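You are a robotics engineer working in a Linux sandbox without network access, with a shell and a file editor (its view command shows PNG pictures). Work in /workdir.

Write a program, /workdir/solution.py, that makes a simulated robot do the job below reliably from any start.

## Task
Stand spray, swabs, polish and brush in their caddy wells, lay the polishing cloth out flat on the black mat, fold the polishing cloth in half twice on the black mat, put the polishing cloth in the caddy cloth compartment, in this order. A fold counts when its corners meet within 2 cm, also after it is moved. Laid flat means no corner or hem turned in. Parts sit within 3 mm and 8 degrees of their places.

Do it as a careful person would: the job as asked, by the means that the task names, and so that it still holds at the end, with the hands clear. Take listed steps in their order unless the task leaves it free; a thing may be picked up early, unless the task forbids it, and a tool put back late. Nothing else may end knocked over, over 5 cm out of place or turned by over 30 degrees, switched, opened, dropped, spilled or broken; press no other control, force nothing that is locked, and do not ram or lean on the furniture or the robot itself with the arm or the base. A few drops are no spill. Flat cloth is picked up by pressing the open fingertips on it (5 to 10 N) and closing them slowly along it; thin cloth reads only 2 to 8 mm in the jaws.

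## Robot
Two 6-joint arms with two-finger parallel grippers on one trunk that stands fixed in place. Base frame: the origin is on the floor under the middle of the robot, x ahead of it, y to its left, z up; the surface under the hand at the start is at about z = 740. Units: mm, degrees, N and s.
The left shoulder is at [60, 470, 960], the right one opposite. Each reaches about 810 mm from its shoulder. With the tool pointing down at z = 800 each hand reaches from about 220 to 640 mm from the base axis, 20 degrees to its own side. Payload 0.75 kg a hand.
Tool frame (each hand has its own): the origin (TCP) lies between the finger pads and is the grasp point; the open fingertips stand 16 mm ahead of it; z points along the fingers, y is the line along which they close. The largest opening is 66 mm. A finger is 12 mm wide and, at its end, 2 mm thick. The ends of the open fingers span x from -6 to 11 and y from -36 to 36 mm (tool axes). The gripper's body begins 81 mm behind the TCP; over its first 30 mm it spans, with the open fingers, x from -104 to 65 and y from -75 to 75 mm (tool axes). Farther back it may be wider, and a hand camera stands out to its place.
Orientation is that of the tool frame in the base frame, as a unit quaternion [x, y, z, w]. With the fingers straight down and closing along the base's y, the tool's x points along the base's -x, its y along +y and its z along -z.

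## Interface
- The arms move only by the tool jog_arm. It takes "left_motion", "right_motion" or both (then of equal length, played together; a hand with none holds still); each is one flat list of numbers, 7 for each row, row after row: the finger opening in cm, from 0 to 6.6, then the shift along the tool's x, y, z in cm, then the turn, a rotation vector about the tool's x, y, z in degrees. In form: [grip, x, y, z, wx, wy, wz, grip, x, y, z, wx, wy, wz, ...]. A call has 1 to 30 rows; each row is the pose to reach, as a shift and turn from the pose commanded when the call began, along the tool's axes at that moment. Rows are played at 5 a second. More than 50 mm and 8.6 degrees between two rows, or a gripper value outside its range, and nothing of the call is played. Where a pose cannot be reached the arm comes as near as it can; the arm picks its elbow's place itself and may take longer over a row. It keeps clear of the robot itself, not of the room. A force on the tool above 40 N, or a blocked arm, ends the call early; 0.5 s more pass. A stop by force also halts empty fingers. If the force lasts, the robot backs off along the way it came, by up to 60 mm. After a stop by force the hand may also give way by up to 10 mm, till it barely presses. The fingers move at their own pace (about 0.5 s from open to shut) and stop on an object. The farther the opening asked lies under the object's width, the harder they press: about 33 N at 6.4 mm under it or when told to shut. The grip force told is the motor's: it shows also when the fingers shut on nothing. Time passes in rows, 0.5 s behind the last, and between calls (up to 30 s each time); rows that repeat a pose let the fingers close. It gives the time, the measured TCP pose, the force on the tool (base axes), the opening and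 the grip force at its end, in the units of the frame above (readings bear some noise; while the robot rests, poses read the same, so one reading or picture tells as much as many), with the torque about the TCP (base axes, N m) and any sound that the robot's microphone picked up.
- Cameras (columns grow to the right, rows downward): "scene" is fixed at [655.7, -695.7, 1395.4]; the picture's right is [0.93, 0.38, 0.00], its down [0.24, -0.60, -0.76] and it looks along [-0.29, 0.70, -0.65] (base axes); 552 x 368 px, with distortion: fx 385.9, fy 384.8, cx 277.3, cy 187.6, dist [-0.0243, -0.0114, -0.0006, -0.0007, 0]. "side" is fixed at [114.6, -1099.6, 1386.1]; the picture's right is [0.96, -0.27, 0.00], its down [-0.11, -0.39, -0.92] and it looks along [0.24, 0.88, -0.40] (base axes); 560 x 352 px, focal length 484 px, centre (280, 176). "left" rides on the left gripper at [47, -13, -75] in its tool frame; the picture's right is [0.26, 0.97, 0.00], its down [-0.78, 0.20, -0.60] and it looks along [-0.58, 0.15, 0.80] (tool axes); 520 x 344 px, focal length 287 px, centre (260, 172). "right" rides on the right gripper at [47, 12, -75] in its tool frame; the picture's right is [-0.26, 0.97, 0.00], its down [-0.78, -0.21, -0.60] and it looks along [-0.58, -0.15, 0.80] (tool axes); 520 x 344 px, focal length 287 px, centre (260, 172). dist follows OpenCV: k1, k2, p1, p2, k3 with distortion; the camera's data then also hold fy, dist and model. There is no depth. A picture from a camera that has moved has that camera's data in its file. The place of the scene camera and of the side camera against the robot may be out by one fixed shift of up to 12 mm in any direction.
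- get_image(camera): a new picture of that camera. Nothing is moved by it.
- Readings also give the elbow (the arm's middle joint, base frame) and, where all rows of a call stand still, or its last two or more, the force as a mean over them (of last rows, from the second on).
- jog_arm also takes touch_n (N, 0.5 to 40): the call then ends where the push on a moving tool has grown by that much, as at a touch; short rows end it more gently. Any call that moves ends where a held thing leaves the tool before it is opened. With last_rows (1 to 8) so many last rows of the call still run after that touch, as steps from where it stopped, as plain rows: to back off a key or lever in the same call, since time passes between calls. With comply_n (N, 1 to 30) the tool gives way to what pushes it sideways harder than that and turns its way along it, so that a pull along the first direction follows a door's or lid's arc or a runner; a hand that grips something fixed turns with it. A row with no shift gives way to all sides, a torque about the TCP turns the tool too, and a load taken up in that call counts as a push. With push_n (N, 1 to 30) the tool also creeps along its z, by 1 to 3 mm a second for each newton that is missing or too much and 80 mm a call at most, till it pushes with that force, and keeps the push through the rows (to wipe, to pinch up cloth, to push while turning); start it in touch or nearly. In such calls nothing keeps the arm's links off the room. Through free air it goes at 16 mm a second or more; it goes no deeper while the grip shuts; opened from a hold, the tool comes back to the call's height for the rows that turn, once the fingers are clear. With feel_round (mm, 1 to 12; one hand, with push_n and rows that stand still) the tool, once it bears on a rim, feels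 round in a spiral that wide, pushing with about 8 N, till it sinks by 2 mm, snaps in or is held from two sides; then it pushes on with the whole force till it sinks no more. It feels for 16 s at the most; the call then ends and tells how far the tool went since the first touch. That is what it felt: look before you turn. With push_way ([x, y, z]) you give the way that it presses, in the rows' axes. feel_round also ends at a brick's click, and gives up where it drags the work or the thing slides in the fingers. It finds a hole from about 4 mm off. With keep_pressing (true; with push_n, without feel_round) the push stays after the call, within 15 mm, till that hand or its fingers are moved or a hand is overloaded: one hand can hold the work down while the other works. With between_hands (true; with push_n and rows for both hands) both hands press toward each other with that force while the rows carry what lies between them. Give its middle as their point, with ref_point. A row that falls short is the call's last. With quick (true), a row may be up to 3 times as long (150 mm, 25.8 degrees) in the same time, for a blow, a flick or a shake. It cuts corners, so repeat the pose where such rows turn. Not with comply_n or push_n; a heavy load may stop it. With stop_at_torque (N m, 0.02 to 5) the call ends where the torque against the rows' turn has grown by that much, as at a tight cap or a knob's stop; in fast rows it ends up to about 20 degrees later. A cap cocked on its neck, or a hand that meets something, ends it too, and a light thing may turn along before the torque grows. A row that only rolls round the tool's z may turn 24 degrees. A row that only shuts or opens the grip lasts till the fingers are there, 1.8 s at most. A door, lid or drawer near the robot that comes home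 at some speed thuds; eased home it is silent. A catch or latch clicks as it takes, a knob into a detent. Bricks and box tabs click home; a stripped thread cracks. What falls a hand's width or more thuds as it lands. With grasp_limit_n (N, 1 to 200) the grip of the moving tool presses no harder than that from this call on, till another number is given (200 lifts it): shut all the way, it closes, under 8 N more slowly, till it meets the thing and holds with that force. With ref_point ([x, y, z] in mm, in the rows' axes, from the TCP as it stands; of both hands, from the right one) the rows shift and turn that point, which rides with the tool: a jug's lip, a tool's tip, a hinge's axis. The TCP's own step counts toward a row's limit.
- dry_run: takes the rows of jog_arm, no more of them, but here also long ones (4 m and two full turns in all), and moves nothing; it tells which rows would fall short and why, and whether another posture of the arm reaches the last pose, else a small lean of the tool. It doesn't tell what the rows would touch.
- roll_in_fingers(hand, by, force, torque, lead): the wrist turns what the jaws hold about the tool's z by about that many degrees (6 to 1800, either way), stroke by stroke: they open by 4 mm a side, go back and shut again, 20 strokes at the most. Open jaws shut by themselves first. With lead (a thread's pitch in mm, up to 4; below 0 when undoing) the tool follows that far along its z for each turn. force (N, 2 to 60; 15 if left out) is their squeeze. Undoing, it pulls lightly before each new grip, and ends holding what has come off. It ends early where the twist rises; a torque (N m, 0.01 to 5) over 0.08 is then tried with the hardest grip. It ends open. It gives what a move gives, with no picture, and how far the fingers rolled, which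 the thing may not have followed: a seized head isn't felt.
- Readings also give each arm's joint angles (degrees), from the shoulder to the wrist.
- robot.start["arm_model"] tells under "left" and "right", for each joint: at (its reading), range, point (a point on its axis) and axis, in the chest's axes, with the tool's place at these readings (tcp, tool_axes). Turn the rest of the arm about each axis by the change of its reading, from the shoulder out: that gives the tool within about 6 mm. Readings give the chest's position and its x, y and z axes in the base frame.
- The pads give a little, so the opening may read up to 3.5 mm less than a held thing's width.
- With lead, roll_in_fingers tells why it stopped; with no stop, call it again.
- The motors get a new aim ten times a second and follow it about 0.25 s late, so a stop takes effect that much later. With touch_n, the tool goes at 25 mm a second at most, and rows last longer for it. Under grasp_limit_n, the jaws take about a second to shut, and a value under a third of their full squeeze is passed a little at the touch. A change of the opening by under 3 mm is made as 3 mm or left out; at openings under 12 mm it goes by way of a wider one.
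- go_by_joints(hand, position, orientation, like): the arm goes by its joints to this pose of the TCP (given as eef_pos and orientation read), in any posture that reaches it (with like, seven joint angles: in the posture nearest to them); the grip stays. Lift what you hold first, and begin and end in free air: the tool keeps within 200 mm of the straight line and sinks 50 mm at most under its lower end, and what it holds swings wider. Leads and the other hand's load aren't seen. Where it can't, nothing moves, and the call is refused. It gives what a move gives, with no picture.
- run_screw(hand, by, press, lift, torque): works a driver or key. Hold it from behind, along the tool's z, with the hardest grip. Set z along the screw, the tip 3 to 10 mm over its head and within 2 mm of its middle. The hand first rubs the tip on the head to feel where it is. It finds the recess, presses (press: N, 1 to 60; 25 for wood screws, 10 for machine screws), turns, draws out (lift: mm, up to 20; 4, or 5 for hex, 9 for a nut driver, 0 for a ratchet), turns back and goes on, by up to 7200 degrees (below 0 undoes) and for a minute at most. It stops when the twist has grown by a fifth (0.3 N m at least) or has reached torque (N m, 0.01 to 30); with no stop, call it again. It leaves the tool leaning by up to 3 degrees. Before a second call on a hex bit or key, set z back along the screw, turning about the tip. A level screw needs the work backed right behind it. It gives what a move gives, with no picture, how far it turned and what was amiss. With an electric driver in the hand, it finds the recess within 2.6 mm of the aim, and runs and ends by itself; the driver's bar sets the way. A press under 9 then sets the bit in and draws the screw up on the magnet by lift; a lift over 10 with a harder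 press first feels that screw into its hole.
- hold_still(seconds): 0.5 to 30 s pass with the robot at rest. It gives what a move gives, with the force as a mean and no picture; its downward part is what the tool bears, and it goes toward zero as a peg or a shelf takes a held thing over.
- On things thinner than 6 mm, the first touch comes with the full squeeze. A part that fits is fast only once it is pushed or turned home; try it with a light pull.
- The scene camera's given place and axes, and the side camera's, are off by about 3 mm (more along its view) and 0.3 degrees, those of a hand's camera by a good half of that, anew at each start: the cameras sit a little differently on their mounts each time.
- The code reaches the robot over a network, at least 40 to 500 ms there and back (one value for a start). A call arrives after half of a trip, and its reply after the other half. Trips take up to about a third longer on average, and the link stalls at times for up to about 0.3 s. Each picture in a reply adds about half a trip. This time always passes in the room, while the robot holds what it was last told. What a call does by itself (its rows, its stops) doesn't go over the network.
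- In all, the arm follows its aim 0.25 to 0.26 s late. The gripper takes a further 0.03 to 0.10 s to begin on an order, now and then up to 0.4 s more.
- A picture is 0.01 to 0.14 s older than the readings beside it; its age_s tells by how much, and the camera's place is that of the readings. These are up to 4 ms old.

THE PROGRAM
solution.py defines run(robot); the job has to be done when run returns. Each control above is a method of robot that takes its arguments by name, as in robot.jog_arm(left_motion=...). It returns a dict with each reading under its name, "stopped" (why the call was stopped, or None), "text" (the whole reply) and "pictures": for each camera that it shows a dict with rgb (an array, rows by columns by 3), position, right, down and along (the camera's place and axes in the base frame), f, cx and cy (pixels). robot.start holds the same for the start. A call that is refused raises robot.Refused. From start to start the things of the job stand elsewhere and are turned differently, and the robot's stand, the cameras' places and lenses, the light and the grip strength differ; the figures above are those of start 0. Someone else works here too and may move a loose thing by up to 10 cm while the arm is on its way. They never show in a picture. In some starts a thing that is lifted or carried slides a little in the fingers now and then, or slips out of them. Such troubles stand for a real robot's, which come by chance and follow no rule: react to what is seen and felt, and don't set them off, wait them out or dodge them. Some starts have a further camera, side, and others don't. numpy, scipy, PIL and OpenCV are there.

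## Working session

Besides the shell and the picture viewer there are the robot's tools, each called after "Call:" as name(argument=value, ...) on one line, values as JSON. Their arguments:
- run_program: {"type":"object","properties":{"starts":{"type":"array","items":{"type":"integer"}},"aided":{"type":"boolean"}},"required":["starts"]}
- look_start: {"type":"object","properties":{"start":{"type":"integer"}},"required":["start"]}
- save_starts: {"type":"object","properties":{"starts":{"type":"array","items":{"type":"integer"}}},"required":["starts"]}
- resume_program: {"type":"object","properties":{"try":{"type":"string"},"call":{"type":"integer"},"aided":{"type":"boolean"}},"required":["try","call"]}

Start 0 reads:
time_s: 0.0
left_eef_pos: [363.5, 266.2, 1013.0]
left_orientation: [0.001, 1.0, 0.006, -0.01]
left_wrist_force: [1.0, -0.8, -0.2]
left_ft_torque: [0.0, -0.06, 0.02]
left_grip_width: 65.9
left_finger_force: 0.0
left_joint angles: [33.9, 2.7, 0.0, 95.7, 0.0, 82.9, 33.7]
left_elbow: [121.0, 428.9, 1257.0]
right_eef_pos: [282.9, -53.3, 1061.5]
right_orientation: [-0.004, 1.0, -0.01, -0.005]
right_wrist_force: [-0.1, -0.1, 0.2]
right_ft_torque: [-0.03, 0.02, 0.01]
right_grip_width: 65.9
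right_finger_force: 0.0
right_joint angles: [61.8, 25.4, 0.0, 54.0, 0.1, 101.9, 61.3]
right_elbow: [146.0, -309.0, 1205.8]
chest position: [0.1, -0.2, 960.0]
chest axes: [[1.0, 0.0, 0.0], [0.0, 1.0, 0.0], [0.0, 0.0, 1.0]]
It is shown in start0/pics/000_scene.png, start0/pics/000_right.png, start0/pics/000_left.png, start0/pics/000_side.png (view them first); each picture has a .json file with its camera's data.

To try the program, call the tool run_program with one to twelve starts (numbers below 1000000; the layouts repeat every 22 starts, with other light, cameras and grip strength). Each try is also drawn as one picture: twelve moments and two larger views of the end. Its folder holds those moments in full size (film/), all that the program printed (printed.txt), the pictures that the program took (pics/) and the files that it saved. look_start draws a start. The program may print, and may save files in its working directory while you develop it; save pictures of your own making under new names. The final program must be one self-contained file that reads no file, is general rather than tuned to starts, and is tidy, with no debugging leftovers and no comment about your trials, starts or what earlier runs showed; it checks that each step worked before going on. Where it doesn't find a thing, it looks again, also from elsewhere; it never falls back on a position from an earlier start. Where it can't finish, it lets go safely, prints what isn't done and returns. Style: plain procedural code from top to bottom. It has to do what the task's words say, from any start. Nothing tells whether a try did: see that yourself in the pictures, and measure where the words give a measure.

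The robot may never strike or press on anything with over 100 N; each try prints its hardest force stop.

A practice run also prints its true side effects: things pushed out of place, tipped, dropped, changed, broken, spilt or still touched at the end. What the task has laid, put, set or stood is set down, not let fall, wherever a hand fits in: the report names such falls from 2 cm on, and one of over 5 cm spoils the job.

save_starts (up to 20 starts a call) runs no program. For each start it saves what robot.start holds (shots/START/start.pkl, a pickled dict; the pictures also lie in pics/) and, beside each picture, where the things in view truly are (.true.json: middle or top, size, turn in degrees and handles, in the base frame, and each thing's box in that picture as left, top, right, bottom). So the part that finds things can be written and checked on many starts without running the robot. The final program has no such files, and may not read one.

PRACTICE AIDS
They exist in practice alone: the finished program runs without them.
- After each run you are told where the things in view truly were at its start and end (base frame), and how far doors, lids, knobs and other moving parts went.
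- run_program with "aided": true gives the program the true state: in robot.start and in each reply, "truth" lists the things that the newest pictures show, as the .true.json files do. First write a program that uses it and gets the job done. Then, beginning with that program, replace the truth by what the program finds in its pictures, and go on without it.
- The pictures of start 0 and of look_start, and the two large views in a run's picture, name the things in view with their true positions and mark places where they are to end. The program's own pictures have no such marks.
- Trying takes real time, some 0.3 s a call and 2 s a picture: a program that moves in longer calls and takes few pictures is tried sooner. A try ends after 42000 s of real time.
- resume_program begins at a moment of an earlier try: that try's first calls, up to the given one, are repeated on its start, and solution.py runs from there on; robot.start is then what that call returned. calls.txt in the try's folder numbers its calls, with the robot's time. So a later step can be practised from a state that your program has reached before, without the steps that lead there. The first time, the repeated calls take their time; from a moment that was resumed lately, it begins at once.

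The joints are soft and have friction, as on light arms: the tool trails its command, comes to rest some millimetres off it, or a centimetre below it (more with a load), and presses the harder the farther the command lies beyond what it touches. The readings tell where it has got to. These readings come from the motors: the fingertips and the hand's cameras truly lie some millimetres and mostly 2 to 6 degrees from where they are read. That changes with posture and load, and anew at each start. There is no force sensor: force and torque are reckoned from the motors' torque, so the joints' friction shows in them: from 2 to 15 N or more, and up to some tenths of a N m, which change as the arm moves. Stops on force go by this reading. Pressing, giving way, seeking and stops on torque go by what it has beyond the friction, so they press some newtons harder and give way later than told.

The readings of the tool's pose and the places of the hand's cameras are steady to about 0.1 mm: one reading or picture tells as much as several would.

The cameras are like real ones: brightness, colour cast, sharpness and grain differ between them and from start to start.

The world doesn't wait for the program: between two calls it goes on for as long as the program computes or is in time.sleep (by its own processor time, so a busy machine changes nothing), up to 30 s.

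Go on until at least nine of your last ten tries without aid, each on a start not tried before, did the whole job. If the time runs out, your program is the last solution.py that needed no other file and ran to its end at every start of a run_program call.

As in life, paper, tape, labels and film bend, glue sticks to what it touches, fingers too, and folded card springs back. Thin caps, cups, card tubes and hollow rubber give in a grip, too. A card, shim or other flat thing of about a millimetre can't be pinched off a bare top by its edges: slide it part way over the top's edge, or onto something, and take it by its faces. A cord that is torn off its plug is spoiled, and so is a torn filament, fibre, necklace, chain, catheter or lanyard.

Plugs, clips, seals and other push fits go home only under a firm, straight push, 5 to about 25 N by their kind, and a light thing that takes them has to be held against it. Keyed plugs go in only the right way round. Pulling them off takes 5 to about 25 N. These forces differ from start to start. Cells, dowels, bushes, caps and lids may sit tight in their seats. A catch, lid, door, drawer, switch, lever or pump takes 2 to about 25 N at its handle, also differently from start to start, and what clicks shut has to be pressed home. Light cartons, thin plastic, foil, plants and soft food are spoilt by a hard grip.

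```bash
cd /workdir; ls -laR . | head -50; cat start0/pics/*.json; nproc; free -g; python3 -c "import cv2, scipy, numpy; print(cv2.__version__, scipy.__version__, numpy.__version__)"; pip list 2>/dev/null
```

```text
.:
total 16
drwxr-xr-x  4 agent agent 4096 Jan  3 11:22 .
drwxr-xr-x 22 root  root  4096 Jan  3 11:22 ..
drwxr-xr-x  2 agent agent 4096 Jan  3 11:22 pics
drwxr-xr-x  3 agent agent 4096 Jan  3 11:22 start0

./pics:
total 8
drwxr-xr-x 2 agent agent 4096 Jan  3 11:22 .
drwxr-xr-x 4 agent agent 4096 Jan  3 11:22 ..

./start0:
total 12
drwxr-xr-x 3 agent agent 4096 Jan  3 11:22 .
drwxr-xr-x 4 agent agent 4096 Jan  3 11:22 ..
drwxr-xr-x 2 agent agent 4096 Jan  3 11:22 pics

./start0/pics:
total 1060
drwxr-xr-x 2 agent agent   4096 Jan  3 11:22 .
drwxr-xr-x 3 agent agent   4096 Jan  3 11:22 ..
-rw-r--r-- 1 agent agent    196 Jan  1  1970 000_left.json
-rw-r--r-- 1 agent agent 224556 Jan  1  1970 000_left.png
-rw-r--r-- 1 agent agent    196 Jan  1  1970 000_right.json
-rw-r--r-- 1 agent agent 263518 Jan  1  1970 000_right.png
-rw-r--r-- 1 agent agent    276 Jan  1  1970 000_scene.json
-rw-r--r-- 1 agent agent 285061 Jan  1  1970 000_scene.png
-rw-r--r-- 1 agent agent    198 Jan  1  1970 000_side.json
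-rw-r--r-- 1 agent agent 281250 Jan  1  1970 000_side.png
{"position": [318.4, 252.2, 1089.7], "right": [-0.2546, 0.9669, 0.0172], "down": [0.7865, 0.1967, 0.5855], "along": [0.5627, 0.1627, -0.8105], "f": 287.2, "cx": 260.0, "cy": 172.0, "age_s": 0.027}{"position": [235.5, -38.7, 1137.2], "right": [0.2475, 0.9687, -0.0204], "down": [0.7831, -0.1877, 0.593], "along": [0.5706, -0.1627, -0.805], "f": 287.2, "cx": 260.0, "cy": 172.0, "age_s": 0.026}{"position": [655.7, -695.7, 1395.4], "right": [0.9267, 0.3758, 0.0], "down": [0.244, -0.6016, -0.7606], "along": [-0.2859, 0.7049, -0.6492], "f": 385.9, "cx": 277.3, "cy": 187.6, "fy": 384.8, "dist": [-0.0243, -0.0114, -0.0006, -0.0007, 0], "model": "radial", "age_s": 0.041}{"position": [114.6, -1099.6, 1386.1], "right": [0.9642, -0.2651, 0.0], "down": [-0.1063, -0.3864, -0.9162], "along": [0.2429, 0.8834, -0.4008], "f": 483.6, "cx": 280.0, "cy": 176.0, "age_s": 0.046}2
               total        used        free      shared  buff/cache   available
Mem:               3           0           3           0           0           3
Swap:              0           0           0
4.12.0 1.16.1 2.3.5
```

View /workdir/start0/pics/000_scene.png

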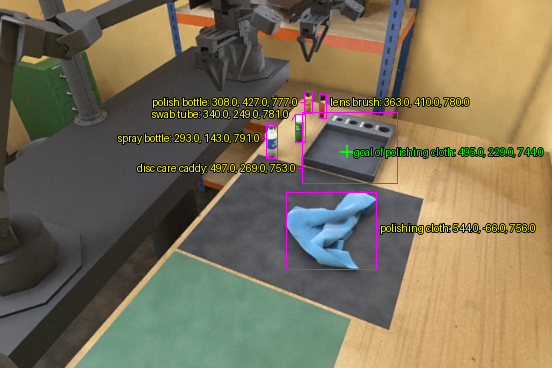

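View /workdir/start0/pics/000_right.png

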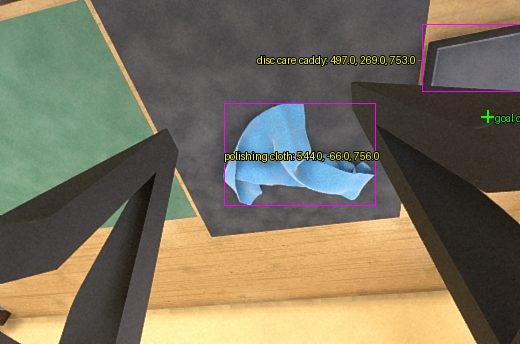

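View /workdir/start0/pics/000_left.png

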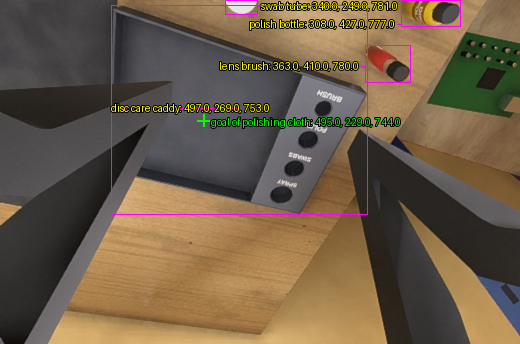

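View /workdir/start0/pics/000_side.png

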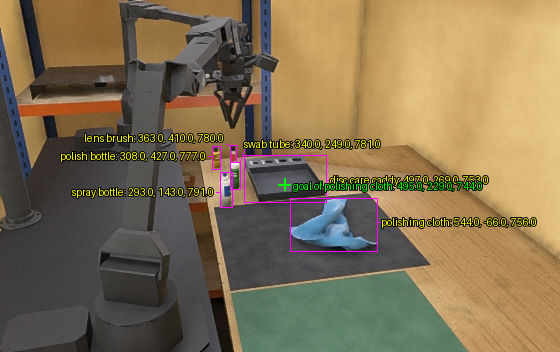

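Call:
save_starts(starts=[0,1,2,3,4,5,6,7,8,9,10,11,12,13,14,15,16,17,18,19])

```text
shots/0: start.pkl, pics/000_scene.true.json, pics/000_right.true.json, pics/000_left.true.json, pics/000_side.true.json
shots/1: start.pkl, pics/000_scene.true.json, pics/000_right.true.json, pics/000_left.true.json, pics/000_side.true.json
shots/2: start.pkl, pics/000_scene.true.json, pics/000_right.true.json, pics/000_left.true.json, pics/000_side.true.json
shots/3: start.pkl, pics/000_scene.true.json, pics/000_right.true.json, pics/000_left.true.json, pics/000_side.true.json
shots/4: start.pkl, pics/000_scene.true.json, pics/000_right.true.json, pics/000_left.true.json, pics/000_side.true.json
shots/5: start.pkl, pics/000_scene.true.json, pics/000_right.true.json, pics/000_left.true.json, pics/000_side.true.json
shots/6: start.pkl, pics/000_scene.true.json, pics/000_right.true.json, pics/000_left.true.json, pics/000_side.true.json
shots/7: start.pkl, pics/000_scene.true.json, pics/000_right.true.json, pics/000_left.true.json, pics/000_side.true.json
shots/8: start.pkl, pics/000_scene.true.json, pics/000_right.true.json, pics/000_left.true.json, pics/000_side.true.json
shots/9: start.pkl, pics/000_scene.true.json, pics/000_right.true.json, pics/000_left.true.json, pics/000_side.true.json
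shots/10: start.pkl, pics/000_scene.true.json, pics/000_right.true.json, pics/000_left.true.json, pics/000_side.true.json
shots/11: start.pkl, pics/000_scene.true.json, pics/000_right.true.json, pics/000_left.true.json, pics/000_side.true.json
shots/12: start.pkl, pics/000_scene.true.json, pics/000_right.true.json, pics/000_left.true.json, pics/000_side.true.json
shots/13: start.pkl, pics/000_scene.true.json, pics/000_right.true.json, pics/000_left.true.json, pics/000_side.true.json
shots/14: start.pkl, pics/000_scene.true.json, pics/000_right.true.json, pics/000_left.true.json, pics/000_side.true.json
shots/15: start.pkl, pics/000_scene.true.json, pics/000_right.true.json, pics/000_left.true.json, pics/000_side.true.json
shots/16: start.pkl, pics/000_scene.true.json, pics/000_right.true.json, pics/000_left.true.json, pics/000_side.true.json
shots/17: start.pkl, pics/000_scene.true.json, pics/000_right.true.json, pics/000_left.true.json, pics/000_side.true.json
shots/18: start.pkl, pics/000_scene.true.json, pics/000_right.true.json, pics/000_left.true.json, pics/000_side.true.json
shots/19: start.pkl, pics/000_scene.true.json, pics/000_right.true.json, pics/000_left.true.json, pics/000_side.true.json
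```

Call:
save_starts(starts=[20,21,22,23,24,25,26,27,28,29,30,31,32,33,34,35,36,37,38,39])

```text
shots/20: start.pkl, pics/000_scene.true.json, pics/000_right.true.json, pics/000_left.true.json, pics/000_side.true.json
shots/21: start.pkl, pics/000_scene.true.json, pics/000_right.true.json, pics/000_left.true.json, pics/000_side.true.json
shots/22: start.pkl, pics/000_scene.true.json, pics/000_right.true.json, pics/000_left.true.json, pics/000_side.true.json
shots/23: start.pkl, pics/000_scene.true.json, pics/000_right.true.json, pics/000_left.true.json, pics/000_side.true.json
shots/24: start.pkl, pics/000_scene.true.json, pics/000_right.true.json, pics/000_left.true.json, pics/000_side.true.json
shots/25: start.pkl, pics/000_scene.true.json, pics/000_right.true.json, pics/000_left.true.json, pics/000_side.true.json
shots/26: start.pkl, pics/000_scene.true.json, pics/000_right.true.json, pics/000_left.true.json, pics/000_side.true.json
shots/27: start.pkl, pics/000_scene.true.json, pics/000_right.true.json, pics/000_left.true.json, pics/000_side.true.json
shots/28: start.pkl, pics/000_scene.true.json, pics/000_right.true.json, pics/000_left.true.json, pics/000_side.true.json
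shots/29: start.pkl, pics/000_scene.true.json, pics/000_right.true.json, pics/000_left.true.json, pics/000_side.true.json
shots/30: start.pkl, pics/000_scene.true.json, pics/000_right.true.json, pics/000_left.true.json, pics/000_side.true.json
shots/31: start.pkl, pics/000_scene.true.json, pics/000_right.true.json, pics/000_left.true.json, pics/000_side.true.json
shots/32: start.pkl, pics/000_scene.true.json, pics/000_right.true.json, pics/000_left.true.json, pics/000_side.true.json
shots/33: start.pkl, pics/000_scene.true.json, pics/000_right.true.json, pics/000_left.true.json, pics/000_side.true.json
shots/34: start.pkl, pics/000_scene.true.json, pics/000_right.true.json, pics/000_left.true.json, pics/000_side.true.json
shots/35: start.pkl, pics/000_scene.true.json, pics/000_right.true.json, pics/000_left.true.json, pics/000_side.true.json
shots/36: start.pkl, pics/000_scene.true.json, pics/000_right.true.json, pics/000_left.true.json, pics/000_side.true.json
shots/37: start.pkl, pics/000_scene.true.json, pics/000_right.true.json, pics/000_left.true.json, pics/000_side.true.json
shots/38: start.pkl, pics/000_scene.true.json, pics/000_right.true.json, pics/000_left.true.json, pics/000_side.true.json
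shots/39: start.pkl, pics/000_scene.true.json, pics/000_right.true.json, pics/000_left.true.json, pics/000_side.true.json
```

```bash
cd /workdir; ls shots/0 shots/0/pics; cat shots/0/pics/000_scene.true.json; echo; python3 -c "
import pickle
s=pickle.load(open('shots/0/start.pkl','rb'))
for k,v in s.items():
    if k=='pictures':
        for c,p in v.items(): print(c,{a:(b if a!='rgb' else b.shape) for a,b in p.items()})
    else: print(k,':',v)
"
```

```text
shots/0:
pics
start.pkl

shots/0/pics:
000_left.json
000_left.png
000_left.true.json
000_right.json
000_right.png
000_right.true.json
000_scene.json
000_scene.png
000_scene.true.json
000_side.json
000_side.png
000_side.true.json
{"time_s": 0.0, "things": [{"name": "spray bottle", "centre": [293.0, 143.0, 791.0], "size": [32.0, 32.0, 102.0], "yaw": 93.0, "tilt": 0, "foot_top_z": [740.0, 842.0], "box": [266, 124, 277, 158]}, {"name": "swab tube", "centre": [340.0, 249.0, 781.0], "size": [27.0, 27.0, 82.0], "yaw": -36.0, "tilt": 0, "foot_top_z": [740.0, 822.0], "box": [295, 114, 305, 142]}, {"name": "polish bottle", "centre": [308.0, 427.0, 777.0], "size": [24.0, 24.0, 74.0], "yaw": 44.0, "tilt": 0, "foot_top_z": [740.0, 814.0], "box": [304, 91, 312, 113]}, {"name": "lens brush", "centre": [363.0, 410.0, 780.0], "size": [18.0, 18.0, 80.0], "yaw": -122.0, "tilt": 0, "foot_top_z": [740.0, 820.0], "box": [319, 94, 326, 118]}, {"name": "polishing cloth", "centre": [544.0, -66.0, 756.0], "corners": [[427.0, -58.0, 741.0], [523.0, -189.0, 763.0], [621.0, -171.0, 745.0], [584.0, 60.0, 755.0]], "top_z": 789.0, "own_corners": [[564.0, 45.0, 741.0], [556.0, -48.0, 741.0], [621.0, -171.0, 745.0], [433.0, -35.0, 741.0]], "lies_open": 0.31, "box": [286, 192, 376, 269]}, {"name": "black mat", "top": [479.0, -76.0, 740.0], "size":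 [396.0, 470.0], "yaw": -93.0}, {"name": "caddy cloth compartment", "top": [495.0, 229.0, 744.0], "size": [198.0, 198.0], "yaw": -93.0}, {"name": "disc care caddy", "centre": [497.0, 269.0, 753.0], "size": [284.0, 204.0, 26.0], "yaw": -93.0, "tilt": 0, "foot_top_z": [740.0, 766.0], "box": [302, 112, 397, 183]}]}
stopped : None
text : time_s: 0.0
left_eef_pos: [363.5, 266.2, 1013.0]
left_orientation: [0.001, 1.0, 0.006, -0.01]
left_wrist_force: [1.0, -0.8, -0.2]
left_ft_torque: [0.0, -0.06, 0.02]
left_grip_width: 65.9
left_finger_force: 0.0
left_joint angles: [33.9, 2.7, 0.0, 95.7, 0.0, 82.9, 33.7]
left_elbow: [121.0, 428.9, 1257.0]
right_eef_pos: [282.9, -53.3, 1061.5]
right_orientation: [-0.004, 1.0, -0.01, -0.005]
right_wrist_force: [-0.1, -0.1, 0.2]
right_ft_torque: [-0.03, 0.02, 0.01]
right_grip_width: 65.9
right_finger_force: 0.0
right_joint angles: [61.8, 25.4, 0.0, 54.0, 0.1, 101.9, 61.3]
right_elbow: [146.0, -309.0, 1205.8]
chest position: [0.1, -0.2, 960.0]
chest axes: [[1.0, 0.0, 0.0], [0.0, 1.0, 0.0], [0.0, 0.0, 1.0]]
time_s : 0.0
left_eef_pos : [363.5, 266.2, 1013.0]
left_orientation : [0.001, 1.0, 0.006, -0.01]
left_wrist_force : [1.0, -0.8, -0.2]
left_ft_torque : [0.0, -0.06, 0.02]
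left_grip_width : 65.9
left_finger_force : 0.0
left_joint angles : [33.9, 2.7, 0.0, 95.7, 0.0, 82.9, 33.7]
left_elbow : [121.0, 428.9, 1257.0]
right_eef_pos : [282.9, -53.3, 1061.5]
right_orientation : [-0.004, 1.0, -0.01, -0.005]
right_wrist_force : [-0.1, -0.1, 0.2]
right_ft_torque : [-0.03, 0.02, 0.01]
right_grip_width : 65.9
right_finger_force : 0.0
right_joint angles : [61.8, 25.4, 0.0, 54.0, 0.1, 101.9, 61.3]
right_elbow : [146.0, -309.0, 1205.8]
chest position : [0.1, -0.2, 960.0]
chest axes : [[1.0, 0.0, 0.0], [0.0, 1.0, 0.0], [0.0, 0.0, 1.0]]
scene {'position': array([ 655.7, -695.7, 1395.4]), 'right': array([0.9267, 0.3758, 0.    ]), 'down': array([ 0.244 , -0.6016, -0.7606]), 'along': array([-0.2859,  0.7049, -0.6492]), 'f': 385.9, 'cx': 277.3, 'cy': 187.6, 'fy': 384.8, 'dist': array([-0.0243, -0.0114, -0.0006, -0.0007,  0.    ]), 'model': 'radial', 'age_s': 0.041, 'rgb': (368, 552, 3)}
right {'position': array([ 235.5,  -38.7, 1137.2]), 'right': array([ 0.2475,  0.9687, -0.0204]), 'down': array([ 0.7831, -0.1877,  0.593 ]), 'along': array([ 0.5706, -0.1627, -0.805 ]), 'f': 287.2, 'cx': 260.0, 'cy': 172.0, 'age_s': 0.026, 'rgb': (344, 520, 3)}
left {'position': array([ 318.4,  252.2, 1089.7]), 'right': array([-0.2546,  0.9669,  0.0172]), 'down': array([0.7865, 0.1967, 0.5855]), 'along': array([ 0.5627,  0.1627, -0.8105]), 'f': 287.2, 'cx': 260.0, 'cy': 172.0, 'age_s': 0.027, 'rgb': (344, 520, 3)}
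side {'position': array([  114.6, -1099.6,  1386.1]), 'right': array([ 0.9642, -0.2651,  0.    ]), 'down': array([-0.1063, -0.3864, -0.9162]), 'along': array([ 0.2429,  0.8834, -0.4008]), 'f': 483.6, 'cx': 280.0, 'cy': 176.0, 'age_s': 0.046, 'rgb': (352, 560, 3)}
arm_model : {'left': {'at': [33.86, 2.71, 0.0, 95.75, 0.02, 82.9, 33.69], 'range': [[-175.0, 175.0], [-104.0, 70.0], [0.0, 0.0], [2.0, 178.0], [-175.0, 175.0], [-105.0, 126.0], [-175.0, 175.0]], 'point': [[60.0, 470.0, -48.1], [60.0, 470.0, 0.0], [60.0, 470.0, 0.0], [121.2, 429.0, 296.8], [285.5, 318.7, 267.4], [367.6, 263.6, 252.7], [365.5, 265.0, 148.0]], 'axis': [[0.0, 0.0, -1.0], [0.5571, 0.8304, 0.0], [0.0, 0.0, 0.0], [0.5571, 0.8304, 0.0], [-0.8214, 0.5511, 0.1471], [0.5571, 0.8305, -0.0004], [0.0199, -0.0128, 0.9997]], 'slides': [False, False, False, False, False, False, False], 'tcp': [363.7, 266.2, 53.0], 'tool_axes': [[-0.9998, 0.0019, 0.0191], [0.0021, 0.9999, 0.0128], [-0.0191, 0.0128, -0.9997]]}, 'right': {'at': [61.82, 25.36, 0.0, 53.98, 0.1, 101.93, 61.34], 'range': [[-175.0, 175.0], [-104.0, 70.0], [0.0, 0.0], [2.0, 178.0], [-175.0, 175.0], [-105.0, 126.0], [-175.0, 175.0]], 'point': [[60.0, -470.0, -48.0], [60.0, -470.0, 0.0], [60.0, -470.0, 0.0], [146.1, -309.3, 245.6], [238.9, -136.0, 282.6], [285.3, -49.4, 301.1], [284.1, -51.4, 196.4]], 'axis': [[0.0, 0.0, 1.0], [-0.8815, 0.4722, 0.0], [0.0, 0.0, 0.0], [-0.8815, 0.4722, 0.0], [0.4641, 0.8663, 0.185], [-0.8816, 0.4719, 0.0016], [-0.0119, -0.0187, -0.9998]], 'slides': [False, False, False, False, False, False, False], 'tcp': [283.0, -53.2, 101.4], 'tool_axes': [[-0.9999, -0.0078, 0.0112], [-0.008, 0.9998, -0.0187], [-0.0111, -0.0187, -0.9998]]}}
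```

```bash
cd /workdir; mkdir -p view; python3 -c "
import pickle,json,cv2,numpy as np
for cam in ['scene','left','right','side']:
  for part in range(2):
    ims=[]
    for i in range(part*12,part*12+12):
        s=pickle.load(open(f'shots/{i}/start.pkl','rb'))
        if cam in s['pictures']:
            im=s['pictures'][cam]['rgb'][:,:,::-1].copy()
        else: im=np.zeros((100,100,3),np.uint8)
        im=cv2.resize(im,(552,368)); cv2.putText(im,str(i),(5,25),0,0.9,(0,0,255),2)
        ims.append(im)
    cv2.imwrite(f'view/{cam}{part}.png',np.vstack([np.hstack(ims[r*3:r*3+3]) for r in range(4)]))
for i in range(40):
    s=pickle.load(open(f'shots/{i}/start.pkl','rb'))
    T={}
    for c in s['pictures']:
        for t in json.load(open(f'shots/{i}/pics/000_{c}.true.json'))['things']: T[t['name']]=t
    print(i,list(s['pictures']),s['pictures']['scene']['position'],s['pictures']['scene']['rgb'].shape,s['pictures']['scene']['f'],s['pictures']['left']['rgb'].shape,s['pictures']['left']['f'],s['chest position'],s['left_eef_pos'],s['right_eef_pos'])
    for n,t in T.items():
        print('    ',n,t.get('centre',t.get('top')),t.get('size'),t.get('yaw'),t.get('own_corners',''),t.get('lies_open',''),t.get('top_z',''))
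" > view/list.txt; head -230 view/list.txt
```

```text
0 ['scene', 'right', 'left', 'side'] [ 655.7 -695.7 1395.4] (368, 552, 3) 385.9 (344, 520, 3) 287.2 [0.1, -0.2, 960.0] [363.5, 266.2, 1013.0] [282.9, -53.3, 1061.5]
     spray bottle [293.0, 143.0, 791.0] [32.0, 32.0, 102.0] 93.0   
     swab tube [340.0, 249.0, 781.0] [27.0, 27.0, 82.0] -36.0   
     polish bottle [308.0, 427.0, 777.0] [24.0, 24.0, 74.0] 44.0   
     lens brush [363.0, 410.0, 780.0] [18.0, 18.0, 80.0] -122.0   
     polishing cloth [544.0, -66.0, 756.0] None None [[564.0, 45.0, 741.0], [556.0, -48.0, 741.0], [621.0, -171.0, 745.0], [433.0, -35.0, 741.0]] 0.31 789.0
     black mat [479.0, -76.0, 740.0] [396.0, 470.0] -93.0   
     caddy cloth compartment [495.0, 229.0, 744.0] [198.0, 198.0] -93.0   
     disc care caddy [497.0, 269.0, 753.0] [284.0, 204.0, 26.0] -93.0   
1 ['scene', 'right', 'left', 'side'] [  732.5 -1012.4  1539.1] (368, 552, 3) 488.6 (344, 520, 3) 287.2 [0.0, -0.0, 960.0] [467.8, 347.4, 977.5] [340.5, -85.8, 983.5]
     spray bottle [348.0, 228.0, 791.0] [32.0, 32.0, 102.0] -140.0   
     swab tube [366.0, 93.0, 781.0] [27.0, 27.0, 82.0] 29.0   
     polish bottle [323.0, 313.0, 777.0] [24.0, 24.0, 74.0] 102.0   
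     lens brush [309.0, 402.0, 780.0] [18.0, 18.0, 80.0] -59.0   
     polishing cloth [595.0, -124.0, 753.0] None None [[610.0, -9.0, 741.0], [605.0, -108.0, 741.0], [635.0, -265.0, 741.0], [472.0, -119.0, 741.0]] 0.35 780.0
     black mat [494.0, -73.0, 740.0] [396.0, 470.0] -94.0   
     caddy cloth compartment [515.0, 232.0, 744.0] [198.0, 198.0] -94.0   
     disc care caddy [517.0, 271.0, 753.0] [284.0, 204.0, 26.0] -94.0   
2 ['scene', 'right', 'left', 'side'] [ 704.7 -907.9 1762.7] (368, 552, 3) 488.6 (344, 520, 3) 287.2 [-0.0, -0.1, 960.0] [372.1, 284.5, 1058.5] [346.2, -61.3, 1031.8]
     spray bottle [320.0, 141.0, 791.0] [32.0, 32.0, 102.0] 13.0   
     swab tube [345.0, 429.0, 781.0] [27.0, 27.0, 82.0] -164.0   
     polish bottle [362.0, 231.0, 777.0] [24.0, 24.0, 74.0] -114.0   
     lens brush [348.0, 370.0, 780.0] [18.0, 18.0, 80.0] -121.0   
     polishing cloth [557.0, -151.0, 754.0] None None [[552.0, -34.0, 741.0], [571.0, -123.0, 742.0], [655.0, -274.0, 741.0], [438.0, -162.0, 741.0]] 0.34 784.0
     black mat [496.0, -123.0, 740.0] [396.0, 470.0] -96.0   
     caddy cloth compartment [527.0, 181.0, 744.0] [198.0, 198.0] -96.0   
     disc care caddy [531.0, 220.0, 753.0] [284.0, 204.0, 26.0] -96.0   
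3 ['scene', 'right', 'left', 'side'] [ 730.4 -356.4 1671. ] (368, 552, 3) 338.8 (344, 520, 3) 287.2 [-0.1, -0.0, 960.1] [331.3, 338.4, 983.3] [349.3, -15.7, 949.5]
     spray bottle [476.0, 131.0, 791.0] [32.0, 32.0, 102.0] -110.0   
     swab tube [308.0, 480.0, 781.0] [27.0, 27.0, 82.0] 131.0   
     polish bottle [293.0, 324.0, 777.0] [24.0, 24.0, 74.0] -52.0   
     lens brush [290.0, 372.0, 780.0] [18.0, 18.0, 80.0] -68.0   
     polishing cloth [533.0, -57.0, 752.0] None None [[483.0, 46.0, 741.0], [538.0, -20.0, 741.0], [672.0, -137.0, 741.0], [425.0, -104.0, 743.0]] 0.38 785.0
     black mat [498.0, -31.0, 740.0] [396.0, 470.0] -85.0   
     caddy cloth compartment [474.0, 273.0, 744.0] [198.0, 198.0] -85.0   
     disc care caddy [471.0, 312.0, 753.0] [284.0, 204.0, 26.0] -85.0   
4 ['scene', 'right', 'left', 'side'] [ 717.1  631.  1648.3] (368, 552, 3) 475.1 (344, 520, 3) 287.2 [-0.2, -0.1, 960.1] [328.2, 260.3, 1075.4] [350.1, 4.1, 949.4]
     spray bottle [294.0, 294.0, 791.0] [32.0, 32.0, 102.0] 152.0   
     swab tube [308.0, 6.0, 781.0] [27.0, 27.0, 82.0] 15.0   
     polish bottle [260.0, 459.0, 777.0] [24.0, 24.0, 74.0] 154.0   
     lens brush [265.0, 347.0, 780.0] [18.0, 18.0, 80.0] -115.0   
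     polishing cloth [503.0, -26.0, 754.0] None None [[482.0, 83.0, 741.0], [496.0, -14.0, 742.0], [603.0, -148.0, 741.0], [393.0, -39.0, 743.0]] 0.34 793.0
     black mat [486.0, -12.0, 740.0] [396.0, 470.0] -83.0   
     caddy cloth compartment [449.0, 292.0, 744.0] [198.0, 198.0] -83.0   
     disc care caddy [444.0, 331.0, 753.0] [284.0, 204.0, 26.0] -83.0   
5 ['scene', 'right', 'left', 'side'] [ 729.2  759.4 1487.6] (368, 552, 3) 484.7 (344, 520, 3) 287.2 [-0.1, -0.1, 959.8] [377.6, 334.3, 1026.7] [340.3, -87.7, 972.8]
     spray bottle [334.0, 16.0, 791.0] [32.0, 32.0, 102.0] 15.0   
     swab tube [288.0, 275.0, 781.0] [27.0, 27.0, 82.0] -70.0   
     polish bottle [366.0, 105.0, 777.0] [24.0, 24.0, 74.0] 125.0   
     lens brush [316.0, 476.0, 780.0] [18.0, 18.0, 80.0] -75.0   
     polishing cloth [453.0, -148.0, 754.0] None None [[407.0, -35.0, 741.0], [458.0, -112.0, 741.0], [595.0, -231.0, 741.0], [347.0, -209.0, 741.0]] 0.36 783.0
     black mat [413.0, -41.0, 740.0] [396.0, 470.0] -92.0   
     caddy cloth compartment [422.0, 264.0, 744.0] [198.0, 198.0] -92.0   
     disc care caddy [424.0, 304.0, 753.0] [284.0, 204.0, 26.0] -92.0   
6 ['scene', 'right', 'left', 'side'] [ 858.   488.4 1649.9] (368, 552, 3) 466.1 (344, 520, 3) 287.2 [-0.1, -0.0, 960.1] [346.8, 234.0, 1057.7] [284.0, -51.0, 1076.1]
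     spray bottle [367.0, 272.0, 791.0] [32.0, 32.0, 102.0] 123.0   
     swab tube [382.0, -24.0, 781.0] [27.0, 27.0, 82.0] 102.0   
     polish bottle [323.0, 417.0, 777.0] [24.0, 24.0, 74.0] 171.0   
     lens brush [326.0, 362.0, 780.0] [18.0, 18.0, 80.0] -81.0   
     polishing cloth [568.0, -113.0, 754.0] None None [[542.0, -11.0, 741.0], [581.0, -83.0, 741.0], [677.0, -224.0, 741.0], [455.0, -142.0, 741.0]] 0.35 786.0
     black mat [498.0, -100.0, 740.0] [396.0, 470.0] -94.0   
     caddy cloth compartment [517.0, 205.0, 744.0] [198.0, 198.0] -94.0   
     disc care caddy [519.0, 244.0, 753.0] [284.0, 204.0, 26.0] -94.0   
7 ['scene', 'right', 'left', 'side'] [ 628.  -586.7 1547.9] (368, 552, 3) 344.9 (344, 520, 3) 287.2 [0.1, -0.0, 960.0] [307.1, 176.6, 1061.7] [284.5, -43.5, 1075.6]
     spray bottle [363.0, 90.0, 791.0] [32.0, 32.0, 102.0] 99.0   
     swab tube [296.0, 154.0, 781.0] [27.0, 27.0, 82.0] -126.0   
     polish bottle [328.0, 336.0, 777.0] [24.0, 24.0, 74.0] 17.0   
     lens brush [328.0, 419.0, 780.0] [18.0, 18.0, 80.0] -91.0   
     polishing cloth [528.0, -193.0, 753.0] None None [[525.0, -74.0, 741.0], [539.0, -170.0, 741.0], [633.0, -315.0, 741.0], [415.0, -202.0, 741.0]] 0.34 796.0
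     black mat [487.0, -75.0, 740.0] [396.0, 470.0] -92.0   
     caddy cloth compartment [498.0, 230.0, 744.0] [198.0, 198.0] -92.0   
     disc care caddy [500.0, 270.0, 753.0] [284.0, 204.0, 26.0] -92.0   
8 ['scene', 'right', 'left', 'side'] [ 546.6 -503.  1573.1] (368, 552, 3) 369.3 (344, 520, 3) 287.2 [-0.0, 0.1, 960.1] [402.0, 357.2, 1001.8] [286.8, -19.3, 1074.2]
     spray bottle [331.0, 79.0, 791.0] [32.0, 32.0, 102.0] 134.0   
     swab tube [369.0, 365.0, 781.0] [27.0, 27.0, 82.0] -70.0   
     polish bottle [374.0, 301.0, 777.0] [24.0, 24.0, 74.0] 165.0   
     lens brush [312.0, 407.0, 780.0] [18.0, 18.0, 80.0] -84.0   
     polishing cloth [509.0, -42.0, 755.0] None None [[483.0, 60.0, 743.0], [514.0, -13.0, 741.0], [611.0, -158.0, 741.0], [397.0, -59.0, 743.0]] 0.33 788.0
     black mat [491.0, -1.0, 740.0] [396.0, 470.0] -93.0   
     caddy cloth compartment [509.0, 304.0, 744.0] [198.0, 198.0] -93.0   
     disc care caddy [512.0, 344.0, 753.0] [284.0, 204.0, 26.0] -93.0   
9 ['scene', 'right', 'left', 'side'] [ 871.4  745.5 1405.4] (368, 552, 3) 488.6 (344, 520, 3) 287.2 [0.0, 0.1, 960.1] [355.4, 219.3, 988.1] [348.1, -49.5, 1021.4]
     spray bottle [327.0, 120.0, 791.0] [32.0, 32.0, 102.0] 142.0   
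     swab tube [288.0, 260.0, 781.0] [27.0, 27.0, 82.0] 54.0   
     polish bottle [360.0, 430.0, 777.0] [24.0, 24.0, 74.0] 46.0   
     lens brush [336.0, 306.0, 780.0] [18.0, 18.0, 80.0] -128.0   
     polishing cloth [576.0, -143.0, 752.0] None None [[578.0, -27.0, 741.0], [567.0, -126.0, 741.0], [633.0, -312.0, 741.0], [455.0, -129.0, 741.0]] 0.4 783.0
     black mat [474.0, -100.0, 740.0] [396.0, 470.0] -93.0   
     caddy cloth compartment [488.0, 205.0, 744.0] [198.0, 198.0] -93.0   
     disc care caddy [490.0, 244.0, 753.0] [284.0, 204.0, 26.0] -93.0   
10 ['scene', 'right', 'left', 'side'] [ 834.1  442.  1665.7] (368, 552, 3) 488.6 (344, 520, 3) 287.2 [-0.1, 0.1, 960.1] [317.1, 157.1, 1039.1] [342.3, -78.1, 998.9]
     spray bottle [405.0, 45.0, 791.0] [32.0, 32.0, 102.0] -75.0   
     swab tube [369.0, -42.0, 781.0] [27.0, 27.0, 82.0] -133.0   
     polish bottle [325.0, 430.0, 777.0] [24.0, 24.0, 74.0] -161.0   
     lens brush [437.0, 420.0, 780.0] [18.0, 18.0, 80.0] -86.0   
     polishing cloth [497.0, -122.0, 755.0] None None [[472.0, -15.0, 741.0], [507.0, -93.0, 741.0], [601.0, -238.0, 741.0], [385.0, -130.0, 741.0]] 0.34 789.0
     black mat [438.0, -108.0, 740.0] [396.0, 470.0] -96.0   
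     caddy cloth compartment [471.0, 196.0, 744.0] [198.0, 198.0] -96.0   
     disc care caddy [475.0, 235.0, 753.0] [284.0, 204.0, 26.0] -96.0   
11 ['scene', 'right', 'left', 'side'] [ 558.6 -449.2 1683.5] (368, 552, 3) 346.5 (344, 520, 3) 287.2 [0.1, 0.1, 959.9] [468.8, 338.3, 991.6] [346.6, -55.8, 989.2]
     spray bottle [332.0, 174.0, 791.0] [32.0, 32.0, 102.0] 32.0   
     swab tube [333.0, 430.0, 781.0] [27.0, 27.0, 82.0] -113.0   
     polish bottle [333.0, 301.0, 777.0] [24.0, 24.0, 74.0] -166.0   
     lens brush [298.0, 376.0, 780.0] [18.0, 18.0, 80.0] -84.0   
     polishing cloth [520.0, -192.0, 753.0] None None [[526.0, -79.0, 741.0], [533.0, -176.0, 741.0], [573.0, -352.0, 741.0], [392.0, -190.0, 741.0]] 0.37 784.0
     black mat [471.0, -85.0, 740.0] [396.0, 470.0] -93.0   
     caddy cloth compartment [489.0, 220.0, 744.0] [198.0, 198.0] -93.0   
     disc care caddy [492.0, 260.0, 753.0] [284.0, 204.0, 26.0] -93.0   
12 ['scene', 'right', 'left', 'side'] [ 465.5 -771.6 1419. ] (368, 552, 3) 391.8 (344, 520, 3) 287.2 [0.1, -0.1, 959.9] [383.9, 163.5, 974.0] [340.9, -88.8, 1027.3]
     spray bottle [338.0, 296.0, 791.0] [32.0, 32.0, 102.0] -32.0   
     swab tube [366.0, -94.0, 781.0] [27.0, 27.0, 82.0] -118.0   
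     polish bottle [346.0, 166.0, 777.0] [24.0, 24.0, 74.0] 159.0   
     lens brush [361.0, 237.0, 780.0] [18.0, 18.0, 80.0] -106.0   
     polishing cloth [467.0, -124.0, 755.0] None None [[441.0, -15.0, 741.0], [472.0, -101.0, 741.0], [580.0, -206.0, 741.0], [351.0, -170.0, 741.0]] 0.32 783.0
     black mat [471.0, -124.0, 740.0] [396.0, 470.0] -97.0   
     caddy cloth compartment [508.0, 179.0, 744.0] [198.0, 198.0] -97.0   
     disc care caddy [513.0, 219.0, 753.0] [284.0, 204.0, 26.0] -97.0   
13 ['scene', 'right', 'left', 'side'] [ 674.7  536.6 1693.2] (368, 552, 3) 488.6 (344, 520, 3) 287.2 [-0.0, 0.1, 959.9] [403.0, 290.3, 1066.5] [344.1, -70.4, 977.8]
     spray bottle [346.0, 42.0, 791.0] [32.0, 32.0, 102.0] -160.0   
     swab tube [275.0, 399.0, 781.0] [27.0, 27.0, 82.0] 40.0   
     polish bottle [273.0, 318.0, 777.0] [24.0, 24.0, 74.0] -141.0   
     lens brush [314.0, 243.0, 780.0] [18.0, 18.0, 80.0] -124.0   
     polishing cloth [583.0, -101.0, 754.0] None None [[564.0, 12.0, 741.0], [593.0, -72.0, 741.0], [689.0, -222.0, 741.0], [468.0, -112.0, 741.0]] 0.36 785.0
     black mat [480.0, -79.0, 740.0] [396.0, 470.0] -90.0   
     caddy cloth compartment [482.0, 227.0, 744.0] [198.0, 198.0] -90.0   
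     disc care caddy [482.0, 266.0, 753.0] [284.0, 204.0, 26.0] -90.0   
14 ['scene', 'right', 'left', 'side'] [ 813.5 -330.8 1685.3] (368, 552, 3) 371.4 (344, 520, 3) 287.2 [0.1, -0.1, 959.9] [370.9, 191.9, 1002.5] [333.7, -114.1, 974.8]
     spray bottle [458.0, 37.0, 791.0] [32.0, 32.0, 102.0] -168.0   
     swab tube [355.0, 422.0, 781.0] [27.0, 27.0, 82.0] -36.0   
     polish bottle [343.0, 216.0, 777.0] [24.0, 24.0, 74.0] -129.0   
     lens brush [317.0, 331.0, 780.0] [18.0, 18.0, 80.0] -63.0   
     polishing cloth [592.0, -88.0, 756.0] None None [[531.0, 4.0, 741.0], [587.0, -75.0, 741.0], [705.0, -201.0, 741.0], [523.0, -101.0, 741.0]] 0.32 787.0
     black mat [483.0, -109.0, 740.0] [396.0, 470.0] -93.0   
     caddy cloth compartment [501.0, 196.0, 744.0] [198.0, 198.0] -93.0   
     disc care caddy [503.0, 235.0, 753.0] [284.0, 204.0, 26.0] -93.0   
15 ['scene', 'right', 'left', 'side'] [ 817.2 -642.2 1383.1] (368, 552, 3) 353.2 (344, 520, 3) 287.2 [-0.2, 0.0, 960.0] [420.6, 245.5, 988.5] [279.3, -72.3, 1047.0]
     spray bottle [325.0, 218.0, 791.0] [32.0, 32.0, 102.0] 66.0   
     swab tube [335.0, 2.0, 781.0] [27.0, 27.0, 82.0] 157.0   
     polish bottle [280.0, 367.0, 777.0] [24.0, 24.0, 74.0] -107.0   
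     lens brush [316.0, 268.0, 780.0] [18.0, 18.0, 80.0] -74.0   
     polishing cloth [505.0, -55.0, 755.0] None None [[452.0, 45.0, 741.0], [514.0, -38.0, 741.0], [636.0, -148.0, 741.0], [403.0, -117.0, 741.0]] 0.33 792.0
     black mat [483.0, -83.0, 740.0] [396.0, 470.0] -90.0   
     caddy cloth compartment [485.0, 222.0, 744.0] [198.0, 198.0] -90.0   
     disc care caddy [485.0, 262.0, 753.0] [284.0, 204.0, 26.0] -90.0   
16 ['scene', 'right', 'left', 'side'] [ 883.9 -625.7 1870.7] (368, 552, 3) 461.8 (344, 520, 3) 287.2 [0.0, 0.0, 960.0] [400.5, 315.9, 1065.4] [283.8, -47.4, 1080.9]
     spray bottle [330.0, 233.0, 791.0] [32.0, 32.0, 102.0] 69.0   
     swab tube [329.0, 68.0, 781.0] [27.0, 27.0, 82.0] -58.0   
     polish bottle [317.0, 324.0, 777.0] [24.0, 24.0, 74.0] 139.0   
     lens brush [268.0, 302.0, 780.0] [18.0, 18.0, 80.0] -93.0   
     polishing cloth [500.0, -26.0, 756.0] None None [[456.0, 73.0, 741.0], [500.0, -6.0, 741.0], [612.0, -134.0, 741.0], [393.0, -34.0, 741.0]] 0.33 785.0
     black mat [504.0, -48.0, 740.0] [396.0, 470.0] -87.0   
     caddy cloth compartment [487.0, 257.0, 744.0] [198.0, 198.0] -87.0   
     disc care caddy [485.0, 297.0, 753.0] [284.0, 204.0, 26.0] -87.0   
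17 ['scene', 'right', 'left', 'side'] [ 201.1 -722.3 1432.5] (368, 552, 3) 488.6 (344, 520, 3) 287.2 [0.0, -0.1, 960.0] [311.1, 169.4, 1047.1] [337.7, -101.0, 1003.4]
     spray bottle [335.0, 394.0, 791.0] [32.0, 32.0, 102.0] -92.0   
     swab tube [291.0, 144.0, 781.0] [27.0, 27.0, 82.0] 20.0   
     polish bottle [377.0, 21.0, 777.0] [24.0, 24.0, 74.0] -98.0   
     lens brush [301.0, 232.0, 780.0] [18.0, 18.0, 80.0] -96.0   
     polishing cloth [498.0, -131.0, 754.0] None None [[500.0, -20.0, 741.0], [517.0, -117.0, 741.0], [577.0, -278.0, 741.0], [370.0, -124.0, 741.0]] 0.38 784.0
     black mat [475.0, -112.0, 740.0] [396.0, 470.0] -93.0   
     caddy cloth compartment [493.0, 193.0, 744.0] [198.0, 198.0] -93.0   
     disc care caddy [496.0, 232.0, 753.0] [284.0, 204.0, 26.0] -93.0   
18 ['scene', 'right', 'left', 'side'] [ 534.3 -509.5 1632.9] (368, 552, 3) 323.6 (344, 520, 3) 287.2 [0.0, 0.0, 960.2] [427.8, 292.9, 1006.5] [339.9, -90.8, 985.6]
     spray bottle [337.0, 455.0, 791.0] [32.0, 32.0, 102.0] 153.0   
     swab tube [315.0, 227.0, 781.0] [27.0, 27.0, 82.0] 14.0   
     polish bottle [321.0, -3.0, 777.0] [24.0, 24.0, 74.0] -7.0   
     lens brush [319.0, 308.0, 780.0] [18.0, 18.0, 80.0] -78.0   
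     polishing cloth [571.0, -34.0, 754.0] None None [[547.0, 79.0, 741.0], [579.0, -8.0, 741.0], [673.0, -156.0, 741.0], [459.0, -45.0, 744.0]] 0.36 786.0
     black mat [486.0, -63.0, 740.0] [396.0, 470.0] -90.0   
     caddy cloth compartment [488.0, 243.0, 744.0] [198.0, 198.0] -90.0   
     disc care caddy [488.0, 282.0, 753.0] [284.0, 204.0, 26.0] -90.0   
19 ['scene', 'right', 'left', 'side'] [ 757.8  574.5 1652.1] (368, 552, 3) 486.2 (344, 520, 3) 287.2 [0.2, 0.1, 960.2] [390.1, 247.2, 1001.4] [349.0, -35.7, 971.7]
     spray bottle [314.0, 316.0, 791.0] [32.0, 32.0, 102.0] 150.0   
     swab tube [447.0, 64.0, 781.0] [27.0, 27.0, 82.0] 145.0   
     polish bottle [337.0, 265.0, 777.0] [24.0, 24.0, 74.0] 172.0   
     lens brush [419.0, 439.0, 780.0] [18.0, 18.0, 80.0] -75.0   
     polishing cloth [475.0, -132.0, 755.0] None None [[468.0, -16.0, 741.0], [494.0, -99.0, 741.0], [571.0, -256.0, 741.0], [387.0, -138.0, 741.0]] 0.35 784.0
     black mat [463.0, -87.0, 740.0] [396.0, 470.0] -95.0   
     caddy cloth compartment [491.0, 217.0, 744.0] [198.0, 198.0] -95.0   
     disc care caddy [494.0, 257.0, 753.0] [284.0, 204.0, 26.0] -95.0   
20 ['scene', 'right', 'left', 'side'] [ 506.2 -744.5 1396.9] (368, 552, 3) 376.8 (344, 520, 3) 287.2 [0.0, 0.1, 960.0] [463.5, 383.0, 979.0] [286.3, -21.7, 1052.5]
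     spray bottle [323.0, 125.0, 791.0] [32.0, 32.0, 102.0] -116.0   
     swab tube [433.0, 429.0, 781.0] [27.0, 27.0, 82.0] 98.0   
     polish bottle [324.0, 452.0, 777.0] [24.0, 24.0, 74.0] -38.0   
     lens brush [312.0, 247.0, 780.0] [18.0, 18.0, 80.0] -62.0   
     polishing cloth [507.0, -162.0, 754.0] None None [[504.0, -54.0, 741.0], [521.0, -135.0, 741.0], [581.0, -305.0, 741.0], [434.0, -156.0, 741.0]] 0.34 781.0
     black mat [488.0, -94.0, 740.0] [396.0, 470.0] -92.0   
     caddy cloth compartment [501.0, 211.0, 744.0] [198.0, 198.0] -92.0   
     disc care caddy [502.0, 250.0, 753.0] [284.0, 204.0, 26.0] -92.0   
21 ['scene', 'right', 'left', 'side'] [ 689.9 -812.1 1826.9] (368, 552, 3) 444.4 (344, 520, 3) 287.2 [0.0, 0.1, 960.1] [366.2, 201.5, 1015.6] [278.5, -73.9, 1041.0]
     spray bottle [374.0, 444.0, 791.0] [32.0, 32.0, 102.0] -152.0   
     swab tube [468.0, -14.0, 781.0] [27.0, 27.0, 82.0] -19.0   
     polish bottle [309.0, 259.0, 777.0] [24.0, 24.0, 74.0] -126.0   
     lens brush [369.0, 301.0, 780.0] [18.0, 18.0, 80.0] -106.0   
     polishing cloth [503.0, -136.0, 754.0] None None [[493.0, -38.0, 741.0], [475.0, -125.0, 741.0], [555.0, -286.0, 741.0], [419.0, -130.0, 741.0]] 0.32 783.0
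     black mat [486.0, -85.0, 740.0] [396.0, 470.0] -94.0   
     caddy cloth compartment [508.0, 220.0, 744.0] [198.0, 198.0] -94.0   
     disc care caddy [511.0, 259.0, 753.0] [284.0, 204.0, 26.0] -94.0   
22 ['scene', 'right', 'left', 'side'] [ 621.4 -719.8 1373. ] (368, 552, 3) 362.1 (344, 520, 3) 287.2 [-0.1, -0.0, 959.8] [397.1, 367.0, 982.5] [286.6, -19.0, 1067.4]
     spray bottle [293.0, 143.0, 791.0] [32.0, 32.0, 102.0] 93.0   
     swab tube [340.0, 249.0, 781.0] [27.0, 27.0, 82.0] -36.0   
     polish bottle [308.0, 427.0, 777.0] [24.0, 24.0, 74.0] 44.0   
     lens brush [363.0, 410.0, 780.0] [18.0, 18.0, 80.0] -122.0   
     polishing cloth [544.0, -66.0, 756.0] None None [[564.0, 45.0, 741.0], [556.0, -48.0, 741.0], [621.0, -171.0, 745.0], [433.0, -35.0, 741.0]] 0.31 789.0
     black mat [479.0, -76.0, 740.0] [396.0, 470.0] -93.0   
     caddy cloth compartment [495.0, 229.0, 744.0] [198.0, 198.0] -93.0   
     disc care caddy [497.0, 269.0, 753.0] [284.0, 204.0, 26.0] -93.0   
23 ['scene', 'right', 'left', 'side'] [ 740.7 -616.5 1465.2] (368, 552, 3) 350.3 (344, 520, 3) 287.2 [0.2, 0.2, 960.0] [372.7, 281.5, 1073.2] [280.9, -57.3, 951.7]
     spray bottle [348.0, 228.0, 791.0] [32.0, 32.0, 102.0] -139.0   
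     swab tube [366.0, 93.0, 781.0] [27.0, 27.0, 82.0] 29.0   
     polish bottle [323.0, 313.0, 777.0] [24.0, 24.0, 74.0] 102.0   
     lens brush [309.0, 403.0, 780.0] [18.0, 18.0, 80.0] -59.0   
     polishing cloth [595.0, -124.0, 753.0] None None [[610.0, -9.0, 741.0], [605.0, -108.0, 741.0], [636.0, -265.0, 741.0], [472.0, -119.0, 741.0]] 0.35 780.0
     black mat [494.0, -73.0, 740.0] [396.0, 470.0] -94.0   
     caddy cloth compartment [515.0, 232.0, 744.0] [198.0, 198.0] -94.0   
     disc care caddy [517.0, 272.0, 753.0] [284.0, 204.0, 26.0] -94.0   
24 ['scene', 'right', 'left', 'side'] [ 671.1 -724.8 1422.1] (368, 552, 3) 373.1 (344, 520, 3) 287.2 [-0.0, -0.1, 960.1] [371.0, 192.6, 1028.0] [272.3, -95.6, 1077.5]
     spray bottle [320.0, 141.0, 791.0] [32.0, 32.0, 102.0] 13.0   
     swab tube [345.0, 429.0, 781.0] [27.0, 27.0, 82.0] -164.0   
     polish bottle [362.0, 231.0, 777.0] [24.0, 24.0, 74.0] -114.0   
     lens brush [348.0, 370.0, 780.0] [18.0, 18.0, 80.0] -121.0   
     polishing cloth [557.0, -151.0, 754.0] None None [[552.0, -34.0, 741.0], [571.0, -123.0, 742.0], [655.0, -274.0, 741.0], [438.0, -162.0, 741.0]] 0.34 784.0
     black mat [496.0, -124.0, 740.0] [396.0, 470.0] -96.0   
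     caddy cloth compartment [527.0, 180.0, 744.0] [198.0, 198.0] -96.0   
     disc care caddy [531.0, 220.0, 753.0] [284.0, 204.0, 26.0] -96.0   
25 ['scene', 'right', 'left', 'side'] [ 746.5 -734.9 1832.3] (368, 552, 3) 488.6 (344, 520, 3) 287.2 [0.1, 0.2, 960.0] [343.1, 363.0, 978.5] [284.5, -41.8, 1057.8]
     spray bottle [476.0, 131.0, 791.0] [32.0, 32.0, 102.0] -110.0   
     swab tube [308.0, 480.0, 781.0] [27.0, 27.0, 82.0] 131.0   
     polish bottle [293.0, 324.0, 777.0] [24.0, 24.0, 74.0] -52.0   
     lens brush [290.0, 372.0, 780.0] [18.0, 18.0, 80.0] -68.0   
```

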